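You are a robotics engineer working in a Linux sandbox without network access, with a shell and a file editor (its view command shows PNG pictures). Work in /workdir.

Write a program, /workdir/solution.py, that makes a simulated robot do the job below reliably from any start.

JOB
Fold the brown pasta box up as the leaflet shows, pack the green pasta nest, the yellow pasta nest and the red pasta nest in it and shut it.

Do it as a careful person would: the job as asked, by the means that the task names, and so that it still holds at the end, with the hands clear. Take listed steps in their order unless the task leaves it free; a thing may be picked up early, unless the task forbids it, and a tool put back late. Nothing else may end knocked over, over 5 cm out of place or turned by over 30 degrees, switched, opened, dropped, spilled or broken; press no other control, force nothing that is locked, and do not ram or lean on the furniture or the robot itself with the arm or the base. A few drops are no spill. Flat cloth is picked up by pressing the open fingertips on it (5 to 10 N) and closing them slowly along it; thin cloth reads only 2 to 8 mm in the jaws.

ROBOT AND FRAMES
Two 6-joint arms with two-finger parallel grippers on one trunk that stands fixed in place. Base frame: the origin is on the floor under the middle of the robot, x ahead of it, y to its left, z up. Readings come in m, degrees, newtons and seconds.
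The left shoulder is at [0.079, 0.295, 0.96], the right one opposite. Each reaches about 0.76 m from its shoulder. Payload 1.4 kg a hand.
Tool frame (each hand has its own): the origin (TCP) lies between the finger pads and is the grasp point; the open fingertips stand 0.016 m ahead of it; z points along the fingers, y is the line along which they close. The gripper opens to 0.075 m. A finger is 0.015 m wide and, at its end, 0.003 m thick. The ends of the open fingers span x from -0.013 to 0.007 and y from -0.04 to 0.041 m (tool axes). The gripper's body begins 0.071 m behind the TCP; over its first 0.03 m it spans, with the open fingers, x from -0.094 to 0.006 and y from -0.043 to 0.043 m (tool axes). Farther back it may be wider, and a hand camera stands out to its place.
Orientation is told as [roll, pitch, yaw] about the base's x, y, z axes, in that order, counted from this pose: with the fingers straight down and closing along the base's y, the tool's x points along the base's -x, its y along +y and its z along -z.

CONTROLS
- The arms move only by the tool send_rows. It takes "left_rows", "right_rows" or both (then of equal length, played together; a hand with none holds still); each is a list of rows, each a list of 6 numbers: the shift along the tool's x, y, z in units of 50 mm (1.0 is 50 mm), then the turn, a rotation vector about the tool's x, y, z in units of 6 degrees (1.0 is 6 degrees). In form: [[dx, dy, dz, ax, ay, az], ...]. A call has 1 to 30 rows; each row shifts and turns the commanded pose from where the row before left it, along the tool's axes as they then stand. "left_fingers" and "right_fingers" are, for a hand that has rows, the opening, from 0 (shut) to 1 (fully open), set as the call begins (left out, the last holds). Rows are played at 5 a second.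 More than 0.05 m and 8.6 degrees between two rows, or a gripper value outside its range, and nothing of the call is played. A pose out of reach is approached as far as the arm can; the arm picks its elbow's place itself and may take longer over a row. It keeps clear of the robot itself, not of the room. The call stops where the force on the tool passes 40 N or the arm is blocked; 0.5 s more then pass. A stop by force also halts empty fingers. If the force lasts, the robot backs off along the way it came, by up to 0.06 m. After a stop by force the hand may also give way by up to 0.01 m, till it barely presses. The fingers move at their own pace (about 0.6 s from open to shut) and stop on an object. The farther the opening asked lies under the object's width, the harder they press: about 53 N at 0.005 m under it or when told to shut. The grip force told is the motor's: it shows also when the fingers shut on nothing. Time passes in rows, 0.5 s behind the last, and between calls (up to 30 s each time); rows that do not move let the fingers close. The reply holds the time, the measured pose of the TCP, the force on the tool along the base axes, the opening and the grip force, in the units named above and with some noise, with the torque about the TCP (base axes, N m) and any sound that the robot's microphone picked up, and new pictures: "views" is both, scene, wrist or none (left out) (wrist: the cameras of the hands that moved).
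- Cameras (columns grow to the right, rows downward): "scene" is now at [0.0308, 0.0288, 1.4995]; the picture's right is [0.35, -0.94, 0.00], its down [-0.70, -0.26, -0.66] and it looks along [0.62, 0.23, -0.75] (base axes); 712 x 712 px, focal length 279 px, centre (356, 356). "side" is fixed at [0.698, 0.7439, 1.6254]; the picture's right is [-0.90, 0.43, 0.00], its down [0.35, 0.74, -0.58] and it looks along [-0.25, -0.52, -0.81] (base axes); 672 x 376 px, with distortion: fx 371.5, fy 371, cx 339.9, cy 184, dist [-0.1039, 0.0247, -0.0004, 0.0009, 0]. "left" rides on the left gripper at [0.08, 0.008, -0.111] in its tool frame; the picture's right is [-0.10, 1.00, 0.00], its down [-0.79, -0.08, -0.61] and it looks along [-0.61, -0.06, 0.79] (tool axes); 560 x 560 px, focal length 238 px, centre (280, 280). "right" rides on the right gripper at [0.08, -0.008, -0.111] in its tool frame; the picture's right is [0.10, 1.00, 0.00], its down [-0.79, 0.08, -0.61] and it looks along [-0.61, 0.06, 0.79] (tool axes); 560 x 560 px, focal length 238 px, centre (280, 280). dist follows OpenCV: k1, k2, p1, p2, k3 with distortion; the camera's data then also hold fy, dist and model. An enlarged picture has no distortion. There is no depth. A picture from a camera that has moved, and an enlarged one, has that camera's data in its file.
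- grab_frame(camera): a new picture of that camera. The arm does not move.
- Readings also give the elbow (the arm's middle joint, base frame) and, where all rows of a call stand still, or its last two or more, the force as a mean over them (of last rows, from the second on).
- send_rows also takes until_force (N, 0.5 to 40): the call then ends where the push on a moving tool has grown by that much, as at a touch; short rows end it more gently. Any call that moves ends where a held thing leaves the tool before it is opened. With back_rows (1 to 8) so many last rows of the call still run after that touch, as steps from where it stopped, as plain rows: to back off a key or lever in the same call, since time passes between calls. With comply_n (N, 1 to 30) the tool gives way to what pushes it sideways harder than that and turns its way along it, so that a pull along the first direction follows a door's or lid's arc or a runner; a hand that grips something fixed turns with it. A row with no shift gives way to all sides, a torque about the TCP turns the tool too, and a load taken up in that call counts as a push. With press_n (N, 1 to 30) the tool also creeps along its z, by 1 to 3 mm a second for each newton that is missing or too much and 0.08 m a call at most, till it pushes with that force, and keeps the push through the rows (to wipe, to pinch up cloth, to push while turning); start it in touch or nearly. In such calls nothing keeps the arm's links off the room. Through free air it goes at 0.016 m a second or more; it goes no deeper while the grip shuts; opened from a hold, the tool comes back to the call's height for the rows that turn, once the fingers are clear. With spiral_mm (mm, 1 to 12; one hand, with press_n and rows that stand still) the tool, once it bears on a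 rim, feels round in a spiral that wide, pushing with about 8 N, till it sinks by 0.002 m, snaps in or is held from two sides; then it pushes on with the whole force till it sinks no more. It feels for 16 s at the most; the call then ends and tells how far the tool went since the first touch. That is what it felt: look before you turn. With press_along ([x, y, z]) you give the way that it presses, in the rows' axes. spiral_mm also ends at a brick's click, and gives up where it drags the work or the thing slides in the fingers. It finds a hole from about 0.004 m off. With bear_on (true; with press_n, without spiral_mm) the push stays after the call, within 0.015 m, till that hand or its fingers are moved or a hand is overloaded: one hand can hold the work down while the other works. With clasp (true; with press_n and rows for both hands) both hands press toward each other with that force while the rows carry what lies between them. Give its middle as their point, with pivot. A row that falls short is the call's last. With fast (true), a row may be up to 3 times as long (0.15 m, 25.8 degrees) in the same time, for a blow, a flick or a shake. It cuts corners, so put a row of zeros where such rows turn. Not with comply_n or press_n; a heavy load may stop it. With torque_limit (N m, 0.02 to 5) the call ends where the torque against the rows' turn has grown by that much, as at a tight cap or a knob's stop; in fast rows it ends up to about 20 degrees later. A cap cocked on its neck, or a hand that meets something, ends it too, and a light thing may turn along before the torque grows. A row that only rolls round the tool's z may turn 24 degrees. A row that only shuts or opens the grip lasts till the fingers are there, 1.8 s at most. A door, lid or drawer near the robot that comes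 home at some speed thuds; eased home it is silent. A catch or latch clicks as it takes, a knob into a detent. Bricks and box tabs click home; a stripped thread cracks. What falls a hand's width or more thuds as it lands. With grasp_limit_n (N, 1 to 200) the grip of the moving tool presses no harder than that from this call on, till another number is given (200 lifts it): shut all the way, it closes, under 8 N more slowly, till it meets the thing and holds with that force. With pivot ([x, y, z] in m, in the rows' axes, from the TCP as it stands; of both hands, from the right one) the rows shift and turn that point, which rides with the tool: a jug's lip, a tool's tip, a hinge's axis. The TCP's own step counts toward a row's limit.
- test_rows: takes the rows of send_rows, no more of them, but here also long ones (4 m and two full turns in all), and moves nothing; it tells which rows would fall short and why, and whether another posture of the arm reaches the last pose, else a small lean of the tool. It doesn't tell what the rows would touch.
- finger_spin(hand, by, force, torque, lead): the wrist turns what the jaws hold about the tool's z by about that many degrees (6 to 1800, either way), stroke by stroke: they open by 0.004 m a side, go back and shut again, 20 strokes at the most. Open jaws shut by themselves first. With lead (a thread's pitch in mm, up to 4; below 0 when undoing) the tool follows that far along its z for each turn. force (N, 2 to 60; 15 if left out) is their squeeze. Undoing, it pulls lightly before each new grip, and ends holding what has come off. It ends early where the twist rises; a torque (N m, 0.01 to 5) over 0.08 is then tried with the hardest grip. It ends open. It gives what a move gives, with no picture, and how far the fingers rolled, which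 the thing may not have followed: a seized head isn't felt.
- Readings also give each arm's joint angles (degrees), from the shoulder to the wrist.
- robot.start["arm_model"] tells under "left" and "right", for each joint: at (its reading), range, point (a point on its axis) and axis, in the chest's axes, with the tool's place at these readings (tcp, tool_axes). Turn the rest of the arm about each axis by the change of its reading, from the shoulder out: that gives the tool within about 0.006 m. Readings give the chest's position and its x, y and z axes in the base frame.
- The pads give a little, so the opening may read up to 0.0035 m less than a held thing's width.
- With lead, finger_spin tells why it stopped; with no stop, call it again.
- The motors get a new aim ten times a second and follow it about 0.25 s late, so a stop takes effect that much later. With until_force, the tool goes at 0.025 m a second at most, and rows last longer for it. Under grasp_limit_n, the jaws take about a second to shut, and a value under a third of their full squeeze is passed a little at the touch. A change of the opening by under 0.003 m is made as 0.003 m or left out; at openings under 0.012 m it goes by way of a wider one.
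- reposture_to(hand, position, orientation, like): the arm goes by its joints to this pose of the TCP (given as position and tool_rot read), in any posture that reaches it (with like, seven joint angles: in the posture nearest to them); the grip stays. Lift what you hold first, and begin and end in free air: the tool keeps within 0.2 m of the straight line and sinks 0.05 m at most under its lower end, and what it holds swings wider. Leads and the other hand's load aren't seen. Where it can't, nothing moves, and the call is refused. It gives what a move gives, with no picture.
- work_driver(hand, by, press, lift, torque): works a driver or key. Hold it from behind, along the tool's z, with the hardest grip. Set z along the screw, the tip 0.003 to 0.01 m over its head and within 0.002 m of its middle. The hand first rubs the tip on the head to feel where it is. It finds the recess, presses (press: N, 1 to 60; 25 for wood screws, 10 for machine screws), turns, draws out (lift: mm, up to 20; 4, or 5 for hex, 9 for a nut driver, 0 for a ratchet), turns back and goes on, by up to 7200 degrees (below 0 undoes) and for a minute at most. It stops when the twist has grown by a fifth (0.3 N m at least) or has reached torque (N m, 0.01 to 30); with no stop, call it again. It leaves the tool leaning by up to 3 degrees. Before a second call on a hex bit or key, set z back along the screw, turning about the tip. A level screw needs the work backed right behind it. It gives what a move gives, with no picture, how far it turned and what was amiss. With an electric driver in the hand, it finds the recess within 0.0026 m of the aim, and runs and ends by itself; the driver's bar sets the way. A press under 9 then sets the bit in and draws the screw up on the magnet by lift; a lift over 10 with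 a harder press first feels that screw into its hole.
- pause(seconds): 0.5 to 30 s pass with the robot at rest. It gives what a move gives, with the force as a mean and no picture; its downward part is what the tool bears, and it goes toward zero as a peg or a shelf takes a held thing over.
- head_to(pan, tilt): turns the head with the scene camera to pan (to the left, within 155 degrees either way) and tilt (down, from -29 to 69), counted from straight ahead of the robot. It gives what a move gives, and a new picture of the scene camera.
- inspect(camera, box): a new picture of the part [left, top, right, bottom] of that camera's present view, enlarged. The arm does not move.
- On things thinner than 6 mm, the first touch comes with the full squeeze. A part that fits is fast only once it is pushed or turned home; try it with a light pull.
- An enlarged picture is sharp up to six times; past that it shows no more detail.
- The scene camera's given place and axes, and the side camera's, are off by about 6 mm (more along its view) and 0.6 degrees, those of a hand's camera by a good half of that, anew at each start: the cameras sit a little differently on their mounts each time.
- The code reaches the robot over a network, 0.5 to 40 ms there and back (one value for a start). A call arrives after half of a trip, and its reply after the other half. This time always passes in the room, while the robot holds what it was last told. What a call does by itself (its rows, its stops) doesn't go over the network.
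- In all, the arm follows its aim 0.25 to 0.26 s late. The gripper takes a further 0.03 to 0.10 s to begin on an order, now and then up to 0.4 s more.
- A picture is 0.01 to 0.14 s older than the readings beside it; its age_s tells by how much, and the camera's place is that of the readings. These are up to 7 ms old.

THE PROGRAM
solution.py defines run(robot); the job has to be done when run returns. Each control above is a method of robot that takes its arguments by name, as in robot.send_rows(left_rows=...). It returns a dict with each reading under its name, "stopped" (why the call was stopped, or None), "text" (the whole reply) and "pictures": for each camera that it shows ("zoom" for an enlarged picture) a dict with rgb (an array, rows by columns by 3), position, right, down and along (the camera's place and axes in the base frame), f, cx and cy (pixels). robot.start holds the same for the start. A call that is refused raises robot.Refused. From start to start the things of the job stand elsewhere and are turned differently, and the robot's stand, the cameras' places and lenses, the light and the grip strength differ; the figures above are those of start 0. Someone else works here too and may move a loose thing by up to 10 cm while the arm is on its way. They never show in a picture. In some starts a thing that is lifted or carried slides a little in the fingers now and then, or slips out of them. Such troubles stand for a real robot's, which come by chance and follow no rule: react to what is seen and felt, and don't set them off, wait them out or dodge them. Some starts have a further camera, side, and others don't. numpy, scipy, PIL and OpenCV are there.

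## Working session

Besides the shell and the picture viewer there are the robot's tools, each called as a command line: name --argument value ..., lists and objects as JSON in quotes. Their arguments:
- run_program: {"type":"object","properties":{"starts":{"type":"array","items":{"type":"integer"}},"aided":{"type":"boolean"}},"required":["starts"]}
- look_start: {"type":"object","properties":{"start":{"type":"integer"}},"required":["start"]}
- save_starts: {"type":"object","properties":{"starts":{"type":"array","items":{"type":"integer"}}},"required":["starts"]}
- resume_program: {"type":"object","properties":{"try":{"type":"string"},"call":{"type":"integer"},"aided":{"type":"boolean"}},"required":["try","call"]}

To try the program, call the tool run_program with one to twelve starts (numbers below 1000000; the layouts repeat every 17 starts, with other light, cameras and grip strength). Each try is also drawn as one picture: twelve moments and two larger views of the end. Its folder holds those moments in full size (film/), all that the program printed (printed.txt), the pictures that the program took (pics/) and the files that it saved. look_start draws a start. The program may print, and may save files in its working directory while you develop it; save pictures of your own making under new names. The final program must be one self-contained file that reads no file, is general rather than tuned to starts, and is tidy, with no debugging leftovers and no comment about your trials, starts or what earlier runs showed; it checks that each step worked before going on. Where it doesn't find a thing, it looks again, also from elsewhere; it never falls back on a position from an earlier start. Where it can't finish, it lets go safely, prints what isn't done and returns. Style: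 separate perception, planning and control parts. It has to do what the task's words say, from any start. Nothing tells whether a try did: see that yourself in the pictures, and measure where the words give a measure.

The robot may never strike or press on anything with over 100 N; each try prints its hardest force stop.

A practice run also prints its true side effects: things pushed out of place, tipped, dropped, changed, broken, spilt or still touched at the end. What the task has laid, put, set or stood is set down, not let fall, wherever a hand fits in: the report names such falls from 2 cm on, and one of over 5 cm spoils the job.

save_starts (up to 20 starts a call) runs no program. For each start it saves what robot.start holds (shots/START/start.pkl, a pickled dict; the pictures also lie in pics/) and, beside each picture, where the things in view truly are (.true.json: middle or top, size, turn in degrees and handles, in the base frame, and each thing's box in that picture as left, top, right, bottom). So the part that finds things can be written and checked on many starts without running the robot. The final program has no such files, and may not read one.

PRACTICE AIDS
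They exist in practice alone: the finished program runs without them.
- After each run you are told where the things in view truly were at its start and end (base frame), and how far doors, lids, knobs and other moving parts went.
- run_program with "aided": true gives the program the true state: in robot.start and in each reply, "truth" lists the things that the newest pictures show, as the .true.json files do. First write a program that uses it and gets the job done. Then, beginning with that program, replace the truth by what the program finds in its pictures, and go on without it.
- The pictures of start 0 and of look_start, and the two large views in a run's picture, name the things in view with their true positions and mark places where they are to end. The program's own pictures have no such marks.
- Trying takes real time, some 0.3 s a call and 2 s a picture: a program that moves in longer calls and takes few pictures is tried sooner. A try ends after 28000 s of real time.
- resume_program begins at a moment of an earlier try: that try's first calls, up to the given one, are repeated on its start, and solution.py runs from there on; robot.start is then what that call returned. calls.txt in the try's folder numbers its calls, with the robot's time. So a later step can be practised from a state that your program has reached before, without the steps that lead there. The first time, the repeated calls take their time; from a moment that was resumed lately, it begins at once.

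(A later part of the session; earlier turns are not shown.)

run_program --starts '[9,3,0,14]' --aided true

```text
start 9: the program ran to its end; ended at 962 s after 403 calls; force stops 0; side effects: none; picture: runs/060_start9/film.png
truly, at the start (base frame, m): brown pasta box middle [0.392, 0.069, 0.751], turned 45.0 degrees; green pasta nest middle [0.655, -0.325, 0.771], turned 47.0 degrees; brown pasta box inside top [0.391, 0.07, 0.753], turned 45.0 degrees; yellow pasta nest middle [0.589, -0.264, 0.771], turned 97.0 degrees; red pasta nest middle [0.523, -0.202, 0.771], turned 147.0 degrees; brown pasta box left back ear middle [0.24, 0.058, 0.751], turned to 0.0 degrees (shut 90.0, open 0.0); brown pasta box left side middle [0.31, -0.013, 0.751], turned to 0.0 degrees (shut 90.0, open 0.0); brown pasta box back wall middle [0.321, 0.14, 0.751], turned to -0.0 degrees (shut 90.0, open 0.0); brown pasta box left lid wing middle [0.177, 0.135, 0.751], turned to 0.0 degrees (shut 90.0, open 0.0); brown pasta box lid middle [0.253, 0.208, 0.751], turned to 0.0 degrees (shut 90.0, open 0.0); brown pasta box left front ear middle [0.383, -0.085, 0.751], turned to -0.0 degrees (shut 90.0, open 0.0); brown pasta box front wall middle [0.464, -0.002, 0.751], turned to -0.0 degrees (shut 90.0, open 0.0); pasta board middle [0.589, -0.264, 0.754], turned 47.0 degrees; brown pasta box right back ear middle [0.403, 0.221, 0.751], turned to 0.0 degrees (shut 90.0, open 0.0); brown pasta box wall top middle [0.483, -0.022, 0.751], turned to -0.0 degrees (shut 90.0, open 0.0); brown pasta box lid flap middle [0.189, 0.272, 0.751], turned to 0.0 degrees (shut 90.0, open 0.0)
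truly, at the end (base frame, m): brown pasta box middle [0.413, 0.054, 0.752], turned 45.0 degrees; green pasta nest middle [0.655, -0.325, 0.771], turned 47.0 degrees; brown pasta box inside top [0.412, 0.056, 0.753], turned 45.0 degrees; yellow pasta nest middle [0.589, -0.264, 0.771], turned 97.0 degrees; red pasta nest middle [0.523, -0.202, 0.771], turned 147.0 degrees; brown pasta box lid flap middle [0.209, 0.257, 0.751], turned to 0.0 degrees (shut 90.0, open 0.0); brown pasta box right lid wing middle [0.346, 0.269, 0.752], turned to 0.1 degrees (shut 90.0, open 0.0); box leaflet middle [0.505, 0.453, 0.883], turned -38.0 degrees; brown pasta box lid middle [0.274, 0.193, 0.752], turned to -0.0 degrees (shut 90.0, open 0.0)
truly, parts that move: brown pasta box left back ear turns from 90 (shut) to 0 (open) degrees: 0 at the start, -1.1 to 156 on the way, 89.6 at the end; brown pasta box left side turns from 90 (shut) to 0 (open) degrees: 0 at the start, 0 to 134.8 on the way, 77.6 at the end; brown pasta box back wall turns from 90 (shut) to 0 (open) degrees: -0 at the start, -0 to 5.7 on the way, 0 at the end; brown pasta box left lid wing turns from 90 (shut) to 0 (open) degrees: 0 at the start, 0 to 0.2 on the way, 0.2 at the end; brown pasta box lid turns from 90 (shut) to 0 (open) degrees: 0 at the start, -0.1 to 2.5 on the way, -0 at the end; brown pasta box left front ear turns from 90 (shut) to 0 (open) degrees: -0 at the start, -1.2 to 154.6 on the way, 89.2 at the end; brown pasta box front wall turns from 90 (shut) to 0 (open) degrees: -0 at the start, -2.6 to 97.7 on the way, 11.2 at the end; brown pasta box right back ear turns from 90 (shut) to 0 (open) degrees: 0 at the start, -2.4 to 164.4 on the way, 96.1 at the end

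start 3: the program ran to its end; ended at 818 s after 351 calls; force stops 0; side effects: none; picture: runs/060_start3/film.png
truly, at the start (base frame, m): brown pasta box middle [0.476, 0.171, 0.751], turned 0.0 degrees; green pasta nest middle [0.352, -0.139, 0.771], turned -95.0 degrees; brown pasta box inside top [0.476, 0.173, 0.753], turned 0.0 degrees; yellow pasta nest middle [0.442, -0.148, 0.771], turned -45.0 degrees; red pasta nest middle [0.531, -0.156, 0.771], turned 5.0 degrees; brown pasta box left side middle [0.36, 0.171, 0.751], turned to 0.0 degrees (shut 90.0, open 0.0); brown pasta box left back ear middle [0.361, 0.271, 0.751], turned to 0.0 degrees (shut 90.0, open 0.0); brown pasta box left front ear middle [0.36, 0.069, 0.751], turned to -0.0 degrees (shut 90.0, open 0.0); brown pasta box back wall middle [0.476, 0.272, 0.751], turned to -0.0 degrees (shut 90.0, open 0.0); brown pasta box front wall middle [0.476, 0.07, 0.751], turned to -0.0 degrees (shut 90.0, open 0.0); brown pasta box wall top middle [0.476, 0.043, 0.751], turned to -0.0 degrees (shut 90.0, open 0.0); brown pasta box left lid wing middle [0.371, 0.371, 0.751], turned to 0.0 degrees (shut 90.0, open 0.0); pasta board middle [0.442, -0.148, 0.754], turned -95.0 degrees; brown pasta box inner wall middle [0.476, 0.016, 0.751], turned to 0.0 degrees (shut 90.0, open 0.0); brown pasta box lid middle [0.476, 0.367, 0.751], turned to 0.0 degrees (shut 90.0, open 0.0); brown pasta box right side middle [0.592, 0.171, 0.751], turned to 0.0 degrees (shut 90.0, open 0.0)
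truly, at the end (base frame, m): brown pasta box middle [0.436, 0.196, 0.752], turned -8.0 degrees; green pasta nest middle [0.352, -0.139, 0.771], turned -95.0 degrees; brown pasta box inside top [0.436, 0.197, 0.753], turned -8.0 degrees; yellow pasta nest middle [0.442, -0.148, 0.771], turned -45.0 degrees; red pasta nest middle [0.531, -0.156, 0.771], turned 5.0 degrees; brown pasta box left lid wing middle [0.358, 0.407, 0.752], turned to 0.1 degrees (shut 90.0, open 0.0); brown pasta box left back ear middle [0.376, 0.275, 0.781], turned to 94.6 degrees (shut 90.0, open 0.0); brown pasta box left side middle [0.34, 0.209, 0.775], turned to 77.9 degrees (shut 90.0, open 0.0); brown pasta box lid middle [0.462, 0.39, 0.751], turned to 0.0 degrees (shut 90.0, open 0.0); brown pasta box lid flap middle [0.474, 0.48, 0.752], turned to 0.0 degrees (shut 90.0, open 0.0); brown pasta box back wall middle [0.449, 0.296, 0.751], turned to 0.0 degrees (shut 90.0, open 0.0)
truly, parts that move: brown pasta box left side turns from 90 (shut) to 0 (open) degrees: 0 at the start, 0 to 135.3 on the way, 77.9 at the end; brown pasta box left back ear turns from 90 (shut) to 0 (open) degrees: 0 at the start, -1.9 to 163.6 on the way, 94.6 at the end; brown pasta box left front ear turns from 90 (shut) to 0 (open) degrees: -0 at the start, -1.9 to 150 on the way, 86.3 at the end; brown pasta box back wall turns from 90 (shut) to 0 (open) degrees: -0 at the start, -0.1 to 0.1 on the way, 0 at the end; brown pasta box front wall turns from 90 (shut) to 0 (open) degrees: -0 at the start, -0.1 to 0.1 on the way, -0 at the end; brown pasta box wall top turns from 90 (shut) to 0 (open) degrees: -0 at the start, -0.1 to 0.2 on the way, -0.1 at the end; brown pasta box left lid wing turns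 from 90 (shut) to 0 (open) degrees: 0 at the start, 0 to 0.1 on the way, 0.1 at the end; brown pasta box inner wall turns from 90 (shut) to 0 (open) degrees: 0 at the start, 0 to 0.1 on the way, 0.1 at the end

start 0: the program ran to its end; ended at 840 s after 358 calls; force stops 0; side effects: none; picture: runs/060_start0/film.png
truly, at the start (base frame, m): brown pasta box middle [0.428, 0.175, 0.751], turned 45.0 degrees; green pasta nest middle [0.567, -0.109, 0.771], turned -49.0 degrees; brown pasta box inside top [0.426, 0.176, 0.753], turned 45.0 degrees; yellow pasta nest middle [0.636, -0.05, 0.771], turned 1.0 degrees; red pasta nest middle [0.704, 0.008, 0.771], turned 51.0 degrees; brown pasta box back wall middle [0.356, 0.246, 0.751], turned to -0.0 degrees (shut 90.0, open 0.0); brown pasta box left back ear middle [0.275, 0.164, 0.751], turned to 0.0 degrees (shut 90.0, open 0.0); brown pasta box left side middle [0.346, 0.093, 0.751], turned to 0.0 degrees (shut 90.0, open 0.0); brown pasta box lid middle [0.289, 0.314, 0.751], turned to 0.0 degrees (shut 90.0, open 0.0); brown pasta box left lid wing middle [0.212, 0.241, 0.751], turned to 0.0 degrees (shut 90.0, open 0.0); brown pasta box right back ear middle [0.438, 0.327, 0.751], turned to 0.0 degrees (shut 90.0, open 0.0); brown pasta box left front ear middle [0.418, 0.021, 0.751], turned to -0.0 degrees (shut 90.0, open 0.0); brown pasta box right side middle [0.509, 0.257, 0.751], turned to 0.0 degrees (shut 90.0, open 0.0); brown pasta box right lid wing middle [0.361, 0.39, 0.751], turned to 0.0 degrees (shut 90.0, open 0.0); brown pasta box front wall middle [0.499, 0.104, 0.751], turned to -0.0 degrees (shut 90.0, open 0.0); brown pasta box lid flap middle [0.224, 0.378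, 0.751], turned to 0.0 degrees (shut 90.0, open 0.0)
truly, at the end (base frame, m): brown pasta box middle [0.396, 0.173, 0.752], turned 45.0 degrees; green pasta nest middle [0.567, -0.109, 0.771], turned -49.0 degrees; brown pasta box inside top [0.395, 0.174, 0.753], turned 45.0 degrees; yellow pasta nest middle [0.636, -0.05, 0.771], turned 1.0 degrees; red pasta nest middle [0.704, 0.008, 0.771], turned 51.0 degrees; brown pasta box lid flap middle [0.195, 0.378, 0.751], turned to 0.0 degrees (shut 90.0, open 0.0); brown pasta box lid middle [0.259, 0.313, 0.752], turned to 0.0 degrees (shut 90.0, open 0.0); brown pasta box right lid wing middle [0.332, 0.389, 0.752], turned to 0.0 degrees (shut 90.0, open 0.0); brown pasta box left lid wing middle [0.182, 0.241, 0.752], turned to 0.1 degrees (shut 90.0, open 0.0); brown pasta box right back ear middle [0.395, 0.274, 0.78], turned to 89.4 degrees (shut 90.0, open 0.0); brown pasta box back wall middle [0.326, 0.245, 0.752], turned to -0.0 degrees (shut 90.0, open 0.0); brown pasta box left back ear middle [0.295, 0.175, 0.781], turned to 92.7 degrees (shut 90.0, open 0.0); box leaflet middle [0.534, 0.576, 0.883], turned -62.0 degrees
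truly, parts that move: brown pasta box back wall turns from 90 (shut) to 0 (open) degrees: -0 at the start, -0.1 to -0 on the way, -0 at the end; brown pasta box left back ear turns from 90 (shut) to 0 (open) degrees: 0 at the start, -0.3 to 160.8 on the way, 92.7 at the end; brown pasta box left side turns from 90 (shut) to 0 (open) degrees: 0 at the start, 0 to 133.6 on the way, 76.5 at the end; brown pasta box lid turns from 90 (shut) to 0 (open) degrees: 0 at the start, 0 to 0.1 on the way, 0 at the end; brown pasta box left lid wing turns from 90 (shut) to 0 (open) degrees: 0 at the start, 0 to 0.1 on the way, 0.1 at the end; brown pasta box right back ear turns from 90 (shut) to 0 (open) degrees: 0 at the start, -4.2 to 155.4 on the way, 89.4 at the end; brown pasta box left front ear turns from 90 (shut) to 0 (open) degrees: -0 at the start, -0.3 to 149.8 on the way, 86.2 at the end; brown pasta box right side turns from 90 (shut) to 0 (open) degrees: 0 at the start, 0 to 136.5 on the way, 78.8 at the end

start 14: the program ran to its end; ended at 855 s after 374 calls; force stops 0; side effects: none; picture: runs/060_start14/film.png
truly, at the start (base frame, m): brown pasta box middle [0.286, 0.175, 0.751], turned 45.0 degrees; green pasta nest middle [0.429, -0.101, 0.771], turned -59.0 degrees; brown pasta box inside top [0.285, 0.176, 0.753], turned 45.0 degrees; yellow pasta nest middle [0.506, -0.055, 0.771], turned -9.0 degrees; red pasta nest middle [0.583, -0.008, 0.771], turned 41.0 degrees; brown pasta box front wall middle [0.357, 0.104, 0.751], turned to -0.0 degrees (shut 90.0, open 0.0); brown pasta box wall top middle [0.377, 0.084, 0.751], turned to -0.0 degrees (shut 90.0, open 0.0); brown pasta box left side middle [0.204, 0.093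, 0.751], turned to 0.0 degrees (shut 90.0, open 0.0); brown pasta box back wall middle [0.215, 0.246, 0.751], turned to -0.0 degrees (shut 90.0, open 0.0); brown pasta box right side middle [0.368, 0.257, 0.751], turned to 0.0 degrees (shut 90.0, open 0.0); brown pasta box inner wall middle [0.396, 0.065, 0.751], turned to 0.0 degrees (shut 90.0, open 0.0); brown pasta box left front ear middle [0.277, 0.021, 0.751], turned to -0.0 degrees (shut 90.0, open 0.0); brown pasta box right front ear middle [0.44, 0.184, 0.751], turned to -0.0 degrees (shut 90.0, open 0.0); brown pasta box left back ear middle [0.134, 0.164, 0.751], turned to 0.0 degrees (shut 90.0, open 0.0); brown pasta box right back ear middle [0.297, 0.327, 0.751], turned to 0.0 degrees (shut 90.0, open 0.0); brown pasta box lid middle [0.147, 0.314, 0.751], turned to 0.0 degrees (shut 90.0, open 0.0)
truly, at the end (base frame, m): brown pasta box middle [0.359, 0.215, 0.752], turned 54.0 degrees; green pasta nest middle [0.429, -0.101, 0.771], turned -59.0 degrees; brown pasta box inside top [0.358, 0.216, 0.753], turned 54.0 degrees; yellow pasta nest middle [0.506, -0.055, 0.771], turned -9.0 degrees; red pasta nest middle [0.583, -0.008, 0.771], turned 41.0 degrees; brown pasta box right lid wing middle [0.258, 0.417, 0.752], turned to 0.1 degrees (shut 90.0, open 0.0); box leaflet middle [0.381, 0.572, 0.883], turned -40.0 degrees; brown pasta box lid flap middle [0.126, 0.382, 0.752], turned to 0.0 degrees (shut 90.0, open 0.0); brown pasta box lid middle [0.2, 0.329, 0.751], turned to 0.0 degrees (shut 90.0, open 0.0); brown pasta box right back ear middle [0.342, 0.313, 0.78], turned to 95.5 degrees (shut 90.0, open 0.0); brown pasta box back wall middle [0.277, 0.274, 0.751], turned to -0.0 degrees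 (shut 90.0, open 0.0); brown pasta box left lid wing middle [0.136, 0.245, 0.752], turned to 0.1 degrees (shut 90.0, open 0.0); brown pasta box left back ear middle [0.259, 0.2, 0.781], turned to 90.4 degrees (shut 90.0, open 0.0); brown pasta box right side middle [0.415, 0.293, 0.775], turned to 78.5 degrees (shut 90.0, open 0.0); brown pasta box left side middle [0.303, 0.136, 0.775], turned to 77.8 degrees (shut 90.0, open 0.0)
truly, parts that move: brown pasta box front wall turns from 90 (shut) to 0 (open) degrees: -0 at the start, -0 to 97.9 on the way, 21.8 at the end; brown pasta box wall top turns from 90 (shut) to 0 (open) degrees: -0 at the start, -0.2 to 72 on the way, 38.8 at the end; brown pasta box left side turns from 90 (shut) to 0 (open) degrees: 0 at the start, 0 to 135.1 on the way, 77.8 at the end; brown pasta box back wall turns from 90 (shut) to 0 (open) degrees: -0 at the start, -0.1 to -0 on the way, -0 at the end; brown pasta box right side turns from 90 (shut) to 0 (open) degrees: 0 at the start, 0 to 137.5 on the way, 78.5 at the end; brown pasta box inner wall turns from 90 (shut) to 0 (open) degrees: 0 at the start, -0.2 to 117.6 on the way, 67.9 at the end; brown pasta box left front ear turns from 90 (shut) to 0 (open) degrees: -0 at the start, -1.6 to 149.9 on the way, 86.4 at the end; brown pasta box right front ear turns from 90 (shut) to 0 (open) degrees: -0 at the start, -6.2 to 146.9 on the way, 84.6 at the end
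```

```bash
cd /workdir; for s in 9 3 0 14; do echo "--- $s"; grep -v '^     \.' runs/060_start$s/log.txt | grep -v '^     [a-z]*$' | grep -v check | awk '/== 7/{f=1} f||/MISHAP|STOP|!!/' | sed 's/ z([^ ]*//g; s/ err [^ ]*//; s/ cpu [0-9]*//; s/ l[fb]=[0-9-]*//g; s/ r[fb]=[0-9-]*//g' | cut -c1-120; done
```

```text
--- 9
== 7 the front wall t=477
  PLAN hold:l0.3 lift:r0.1
  LOOK #203 t=511 q=0.37 @410,68,46 [L=3 T=4]: L=70 R=70
  PLAN hold:l0.3 lift:r0.2
  LOOK #215 t=542 q=0.36 @410,67,47 [L=3 F=-4 T=8]: L=70 R=70 F=18
  PLAN hold:l0.3 push:r0.3
  LOOK #226 t=574 q=0.34 @411,67,46 [L=4 T=8]: L=69 R=69 F=47 T=1 I=1
  PLAN lug:l0.0 411,67 46
  LOOK #235 t=592 q=0.35 @414,70,47 []: L=78 R=69 F=46 T=1 I=1
  PLAN lug:l0.0 414,70 47
  LOOK #244 t=610 q=0.34 @412,67,47 []: L=77 R=78 F=46 T=1 I=1
  PLAN hold:l0.0 roll:r0.2
  MISHAP the inner wall sticks
  withdraw
  LOOK #269 t=654 q=0.34 @412,67,47 [T=10 I=-7]: L=78 R=78 F=54 T=33 I=9
  PLAN lug:r0.0 412,67 47
  LOOK #278 t=676 q=0.35 @414,67,47 []: L=78 R=78 F=53 T=33 I=9
  PLAN lug:l0.0 414,67 47
  LOOK #287 t=694 q=0.34 @414,66,47 []: L=77 R=78 F=53 T=33 I=9
  PLAN hold:l0.0 roll:r0.2
   STOP 298 stopped in row 3 (right hand): the held thing left the tool; the commanded pose is now the
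  LOOK #305 t=731 q=0.34 @413,65,47 [F=5 T=-33 I=27]: L=78 R=78 F=54 T=38 I=61
  PLAN lug:r0.0 413,65 47
  LOOK #314 t=753 q=0.34 @413,64,46 []: L=78 R=78 F=54 T=38 I=61
  PLAN lug:l0.0 413,64 46
  LOOK #323 t=771 q=0.34 @414,64,47 []: L=77 R=78 F=54 T=38 I=60
  PLAN hold:l0.0 roll:r0.2
  LOOK #341 t=807 q=0.35 @414,64,47 [F=6 T=-26 I=21]: L=78 R=78 F=25 T=39 I=68
  PLAN hold:l0.1 push:r0.2
  LOOK #351 t=832 q=0.35 @414,64,47 [T=-3 I=3]: L=78 R=78 F=26 T=39 I=68
  PLAN hold:l0.3 push:r0.5
  LOOK #361 t=856 q=0.36 @415,63,47 []: L=78 R=78 F=25 T=39 I=70
  PLAN hold:l0.3 push:r0.5
  LOOK #371 t=880 q=0.35 @417,59,46 [F=-3 T=-10 I=9]: L=78 R=78 F=18 T=34 I=60
  PLAN hold:l0.1 push:r0.2
  LOOK #382 t=908 q=0.35 @419,55,46 []: L=78 R=78 F=15 T=33 I=59
  PLAN hold:l0.1 push:r0.2
  LOOK #393 t=937 q=0.36 @421,51,45 [I=3]: L=78 R=78 F=14 T=32 I=57
  PLAN hold:l0.2 push:r0.5
  LOOK #403 t=962 q=0.35 @421,51,45 [F=7 T=6 I=-6]: L=78 R=78 F=11 T=35 I=63
TROUBLE it does not stay folded
  withdraw
--- 3
  MISHAP the fingers slip off the edge
  MISHAP the fingers slip off the edge
  MISHAP the fingers slip off the edge
--- 0
   !! left hand out of reach, approached as far as the arm can: row 15 (row 15: the arm would meet the robot's body; sho
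  MISHAP a pose is out of reach
== 7 the front wall t=399
  PLAN hold:r0.6 lift:l0.0
  LOOK #174 t=438 q=0.33 @401,179,44 [F=-4 T=8]: L=71 R=72 F=19
  PLAN hold:l0.0 push:r0.5
  LOOK #184 t=465 q=0.32 @401,178,44 []: L=71 R=71 F=46 T=1 I=1
  PLAN lug:l0.0 401,178 44
  LOOK #193 t=482 q=0.33 @403,180,45 []: L=77 R=71 F=46 T=1 I=1
  PLAN lug:l0.0 403,180 45
  LOOK #202 t=500 q=0.33 @398,175,44 [lw=-3]: L=76 R=79 F=45 T=1 I=1
  PLAN hold:l0.0 roll:r0.4
  LOOK #220 t=539 q=0.32 @398,175,44 [T=6 I=-3 lw=-4]: L=76 R=79 F=28 T=1 I=1
  PLAN hold:l0.0 push:r0.4
  LOOK #230 t=565 q=0.33 @398,175,44 [lw=-3]: L=76 R=78 F=44 T=1 I=1
  PLAN lug:l0.0 398,175 44
  LOOK #239 t=582 q=0.34 @399,176,45 [lw=-3]: L=77 R=78 F=44 T=1 I=1
  PLAN lug:l0.0 399,176 45
  LOOK #248 t=600 q=0.33 @396,173,44 [lw=-3]: L=76 R=79 F=43 T=1 I=1
  PLAN hold:l0.0 roll:r0.4
  LOOK #266 t=639 q=0.32 @397,173,45 [T=3 I=-3 lw=-4]: L=76 R=79 F=22 T=1 I=1
  PLAN hold:l0.0 push:r0.4
  LOOK #276 t=666 q=0.33 @396,173,45 [lw=-3]: L=76 R=78 F=44 T=1 I=1
  PLAN lug:l0.0 396,173 45
  LOOK #285 t=683 q=0.33 @397,173,45 [lw=-3]: L=77 R=78 F=43 T=1 I=1
  PLAN lug:l0.0 397,173 45
  LOOK #294 t=700 q=0.33 @396,171,45 [lw=-3]: L=76 R=79 F=42 T=1 I=1
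  PLAN hold:l0.0 roll:r0.4
  LOOK #312 t=739 q=0.33 @396,172,45 [lw=-4]: L=76 R=79 F=21 T=1 I=1
  PLAN hold:l0.0 push:r0.4
  LOOK #322 t=766 q=0.33 @396,172,45 [lw=-3]: L=76 R=78 F=44 T=1 I=1
  PLAN lug:l0.0 396,172 45
  LOOK #331 t=783 q=0.33 @398,173,45 [lw=-3]: L=77 R=78 F=43 T=1 I=1
  PLAN lug:l0.0 398,173 45
  LOOK #340 t=801 q=0.33 @397,172,45 [lw=-3]: L=76 R=79 F=42 T=1 I=1
  PLAN hold:l0.0 roll:r0.4
  LOOK #358 t=840 q=0.32 @397,172,45 [lw=-3]: L=76 R=79 F=25 T=1 I=1
TROUBLE the inner wall does not go down
  withdraw
--- 14
== 7 the front wall t=397
  PLAN hold:r0.4 lift:l0.1
  LOOK #182 t=436 q=0.34 @386,216,60 [F=-3 T=6]: L=70 R=71
  PLAN hold:r0.8 lift:l0.1
  LOOK #196 t=477 q=0.37 @387,218,60 [F=-3]: L=70 R=71 F=19
  PLAN lug:l0.0 347,218 60
  LOOK #205 t=495 q=0.36 @354,221,59 []: L=78 R=71 F=19
  PLAN hold:l0.1 push:r0.7
  LOOK #215 t=522 q=0.31 @353,221,59 [T=4]: L=72 R=70 F=47 T=1 I=1
  PLAN lug:l0.0 353,221 59
  LOOK #224 t=539 q=0.34 @355,222,59 []: L=78 R=70 F=46 T=1 I=1
  PLAN lug:l0.0 355,222 59
  LOOK #233 t=554 q=0.32 @351,216,59 []: L=78 R=79 F=45 T=1 I=1
  PLAN hold:l0.0 roll:r0.6
  MISHAP the inner wall sticks
  withdraw
  LOOK #258 t=604 q=0.32 @351,217,59 [F=-3 T=10 I=-7]: L=78 R=79 F=54 T=34 I=8
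  PLAN lug:r0.0 351,217 59
  LOOK #267 t=627 q=0.32 @354,218,58 []: L=78 R=79 F=53 T=34 I=8
  PLAN lug:l0.0 354,218 58
  LOOK #276 t=643 q=0.32 @351,215,58 []: L=78 R=79 F=52 T=34 I=8
  PLAN hold:r0.3 roll:l0.0
   STOP 289 stopped in row 3 (left hand): the held thing left the tool; the commanded pose is now the 
  MISHAP stopped in row 3 (left hand): the held thing left the tool; the commanded pose is now the measured one
  withdraw
  LOOK #295 t=686 q=0.34 @353,216,58 [F=-5 T=33 I=-30]: L=78 R=79 F=54 T=38 I=41
  PLAN lug:r0.0 353,216 58
  LOOK #305 t=710 q=0.34 @352,213,57 []: L=78 R=79 F=54 T=38 I=41
  PLAN lug:l0.1 352,213 57
  LOOK #315 t=726 q=0.34 @352,212,56 []: L=78 R=79 F=53 T=38 I=40
  PLAN hold:r0.3 roll:l0.0
  LOOK #336 t=772 q=0.26 @353,216,56 [L=-8 F=45 T=62 I=29]: L=78 R=79 F=54 T=38 I=61
  PLAN lug:r0.0 353,216 56
  LOOK #345 t=794 q=0.32 @354,214,55 []: L=78 R=79 F=54 T=38 I=61
  PLAN lug:l0.0 354,214 55
  LOOK #354 t=811 q=0.32 @353,213,55 []: L=78 R=79 F=53 T=38 I=61
  PLAN hold:r0.3 roll:l0.0
  LOOK #374 t=855 q=0.34 @356,217,54 [L=-8]: L=78 R=78 F=22 T=39 I=68
TROUBLE the inner wall does not go down
  withdraw
```

```bash
cd /workdir && wc -l src/*.py dev/*.py | tail -60
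```

```text
   124 src/a_math.py
   177 src/b_shapes.py
   146 src/c_arm.py
   266 src/d_vision.py
   125 src/d_w_table.py
    68 src/d_x_calib.py
    79 src/d_y_eyes.py
   394 src/e_plan.py
   214 src/f_steps.py
    78 src/g_rig.py
   226 src/h_hands.py
   213 src/i_job.py
     9 dev/ck.py
    44 dev/dry.py
    12 dev/grid.py
   125 dev/harness.py
    13 dev/lab2.py
    26 dev/looks.py
     5 dev/sub.py
     6 dev/x1.py
    37 dev/x2.py
    11 dev/x3.py
    29 dev/x4.py
  2427 total
```

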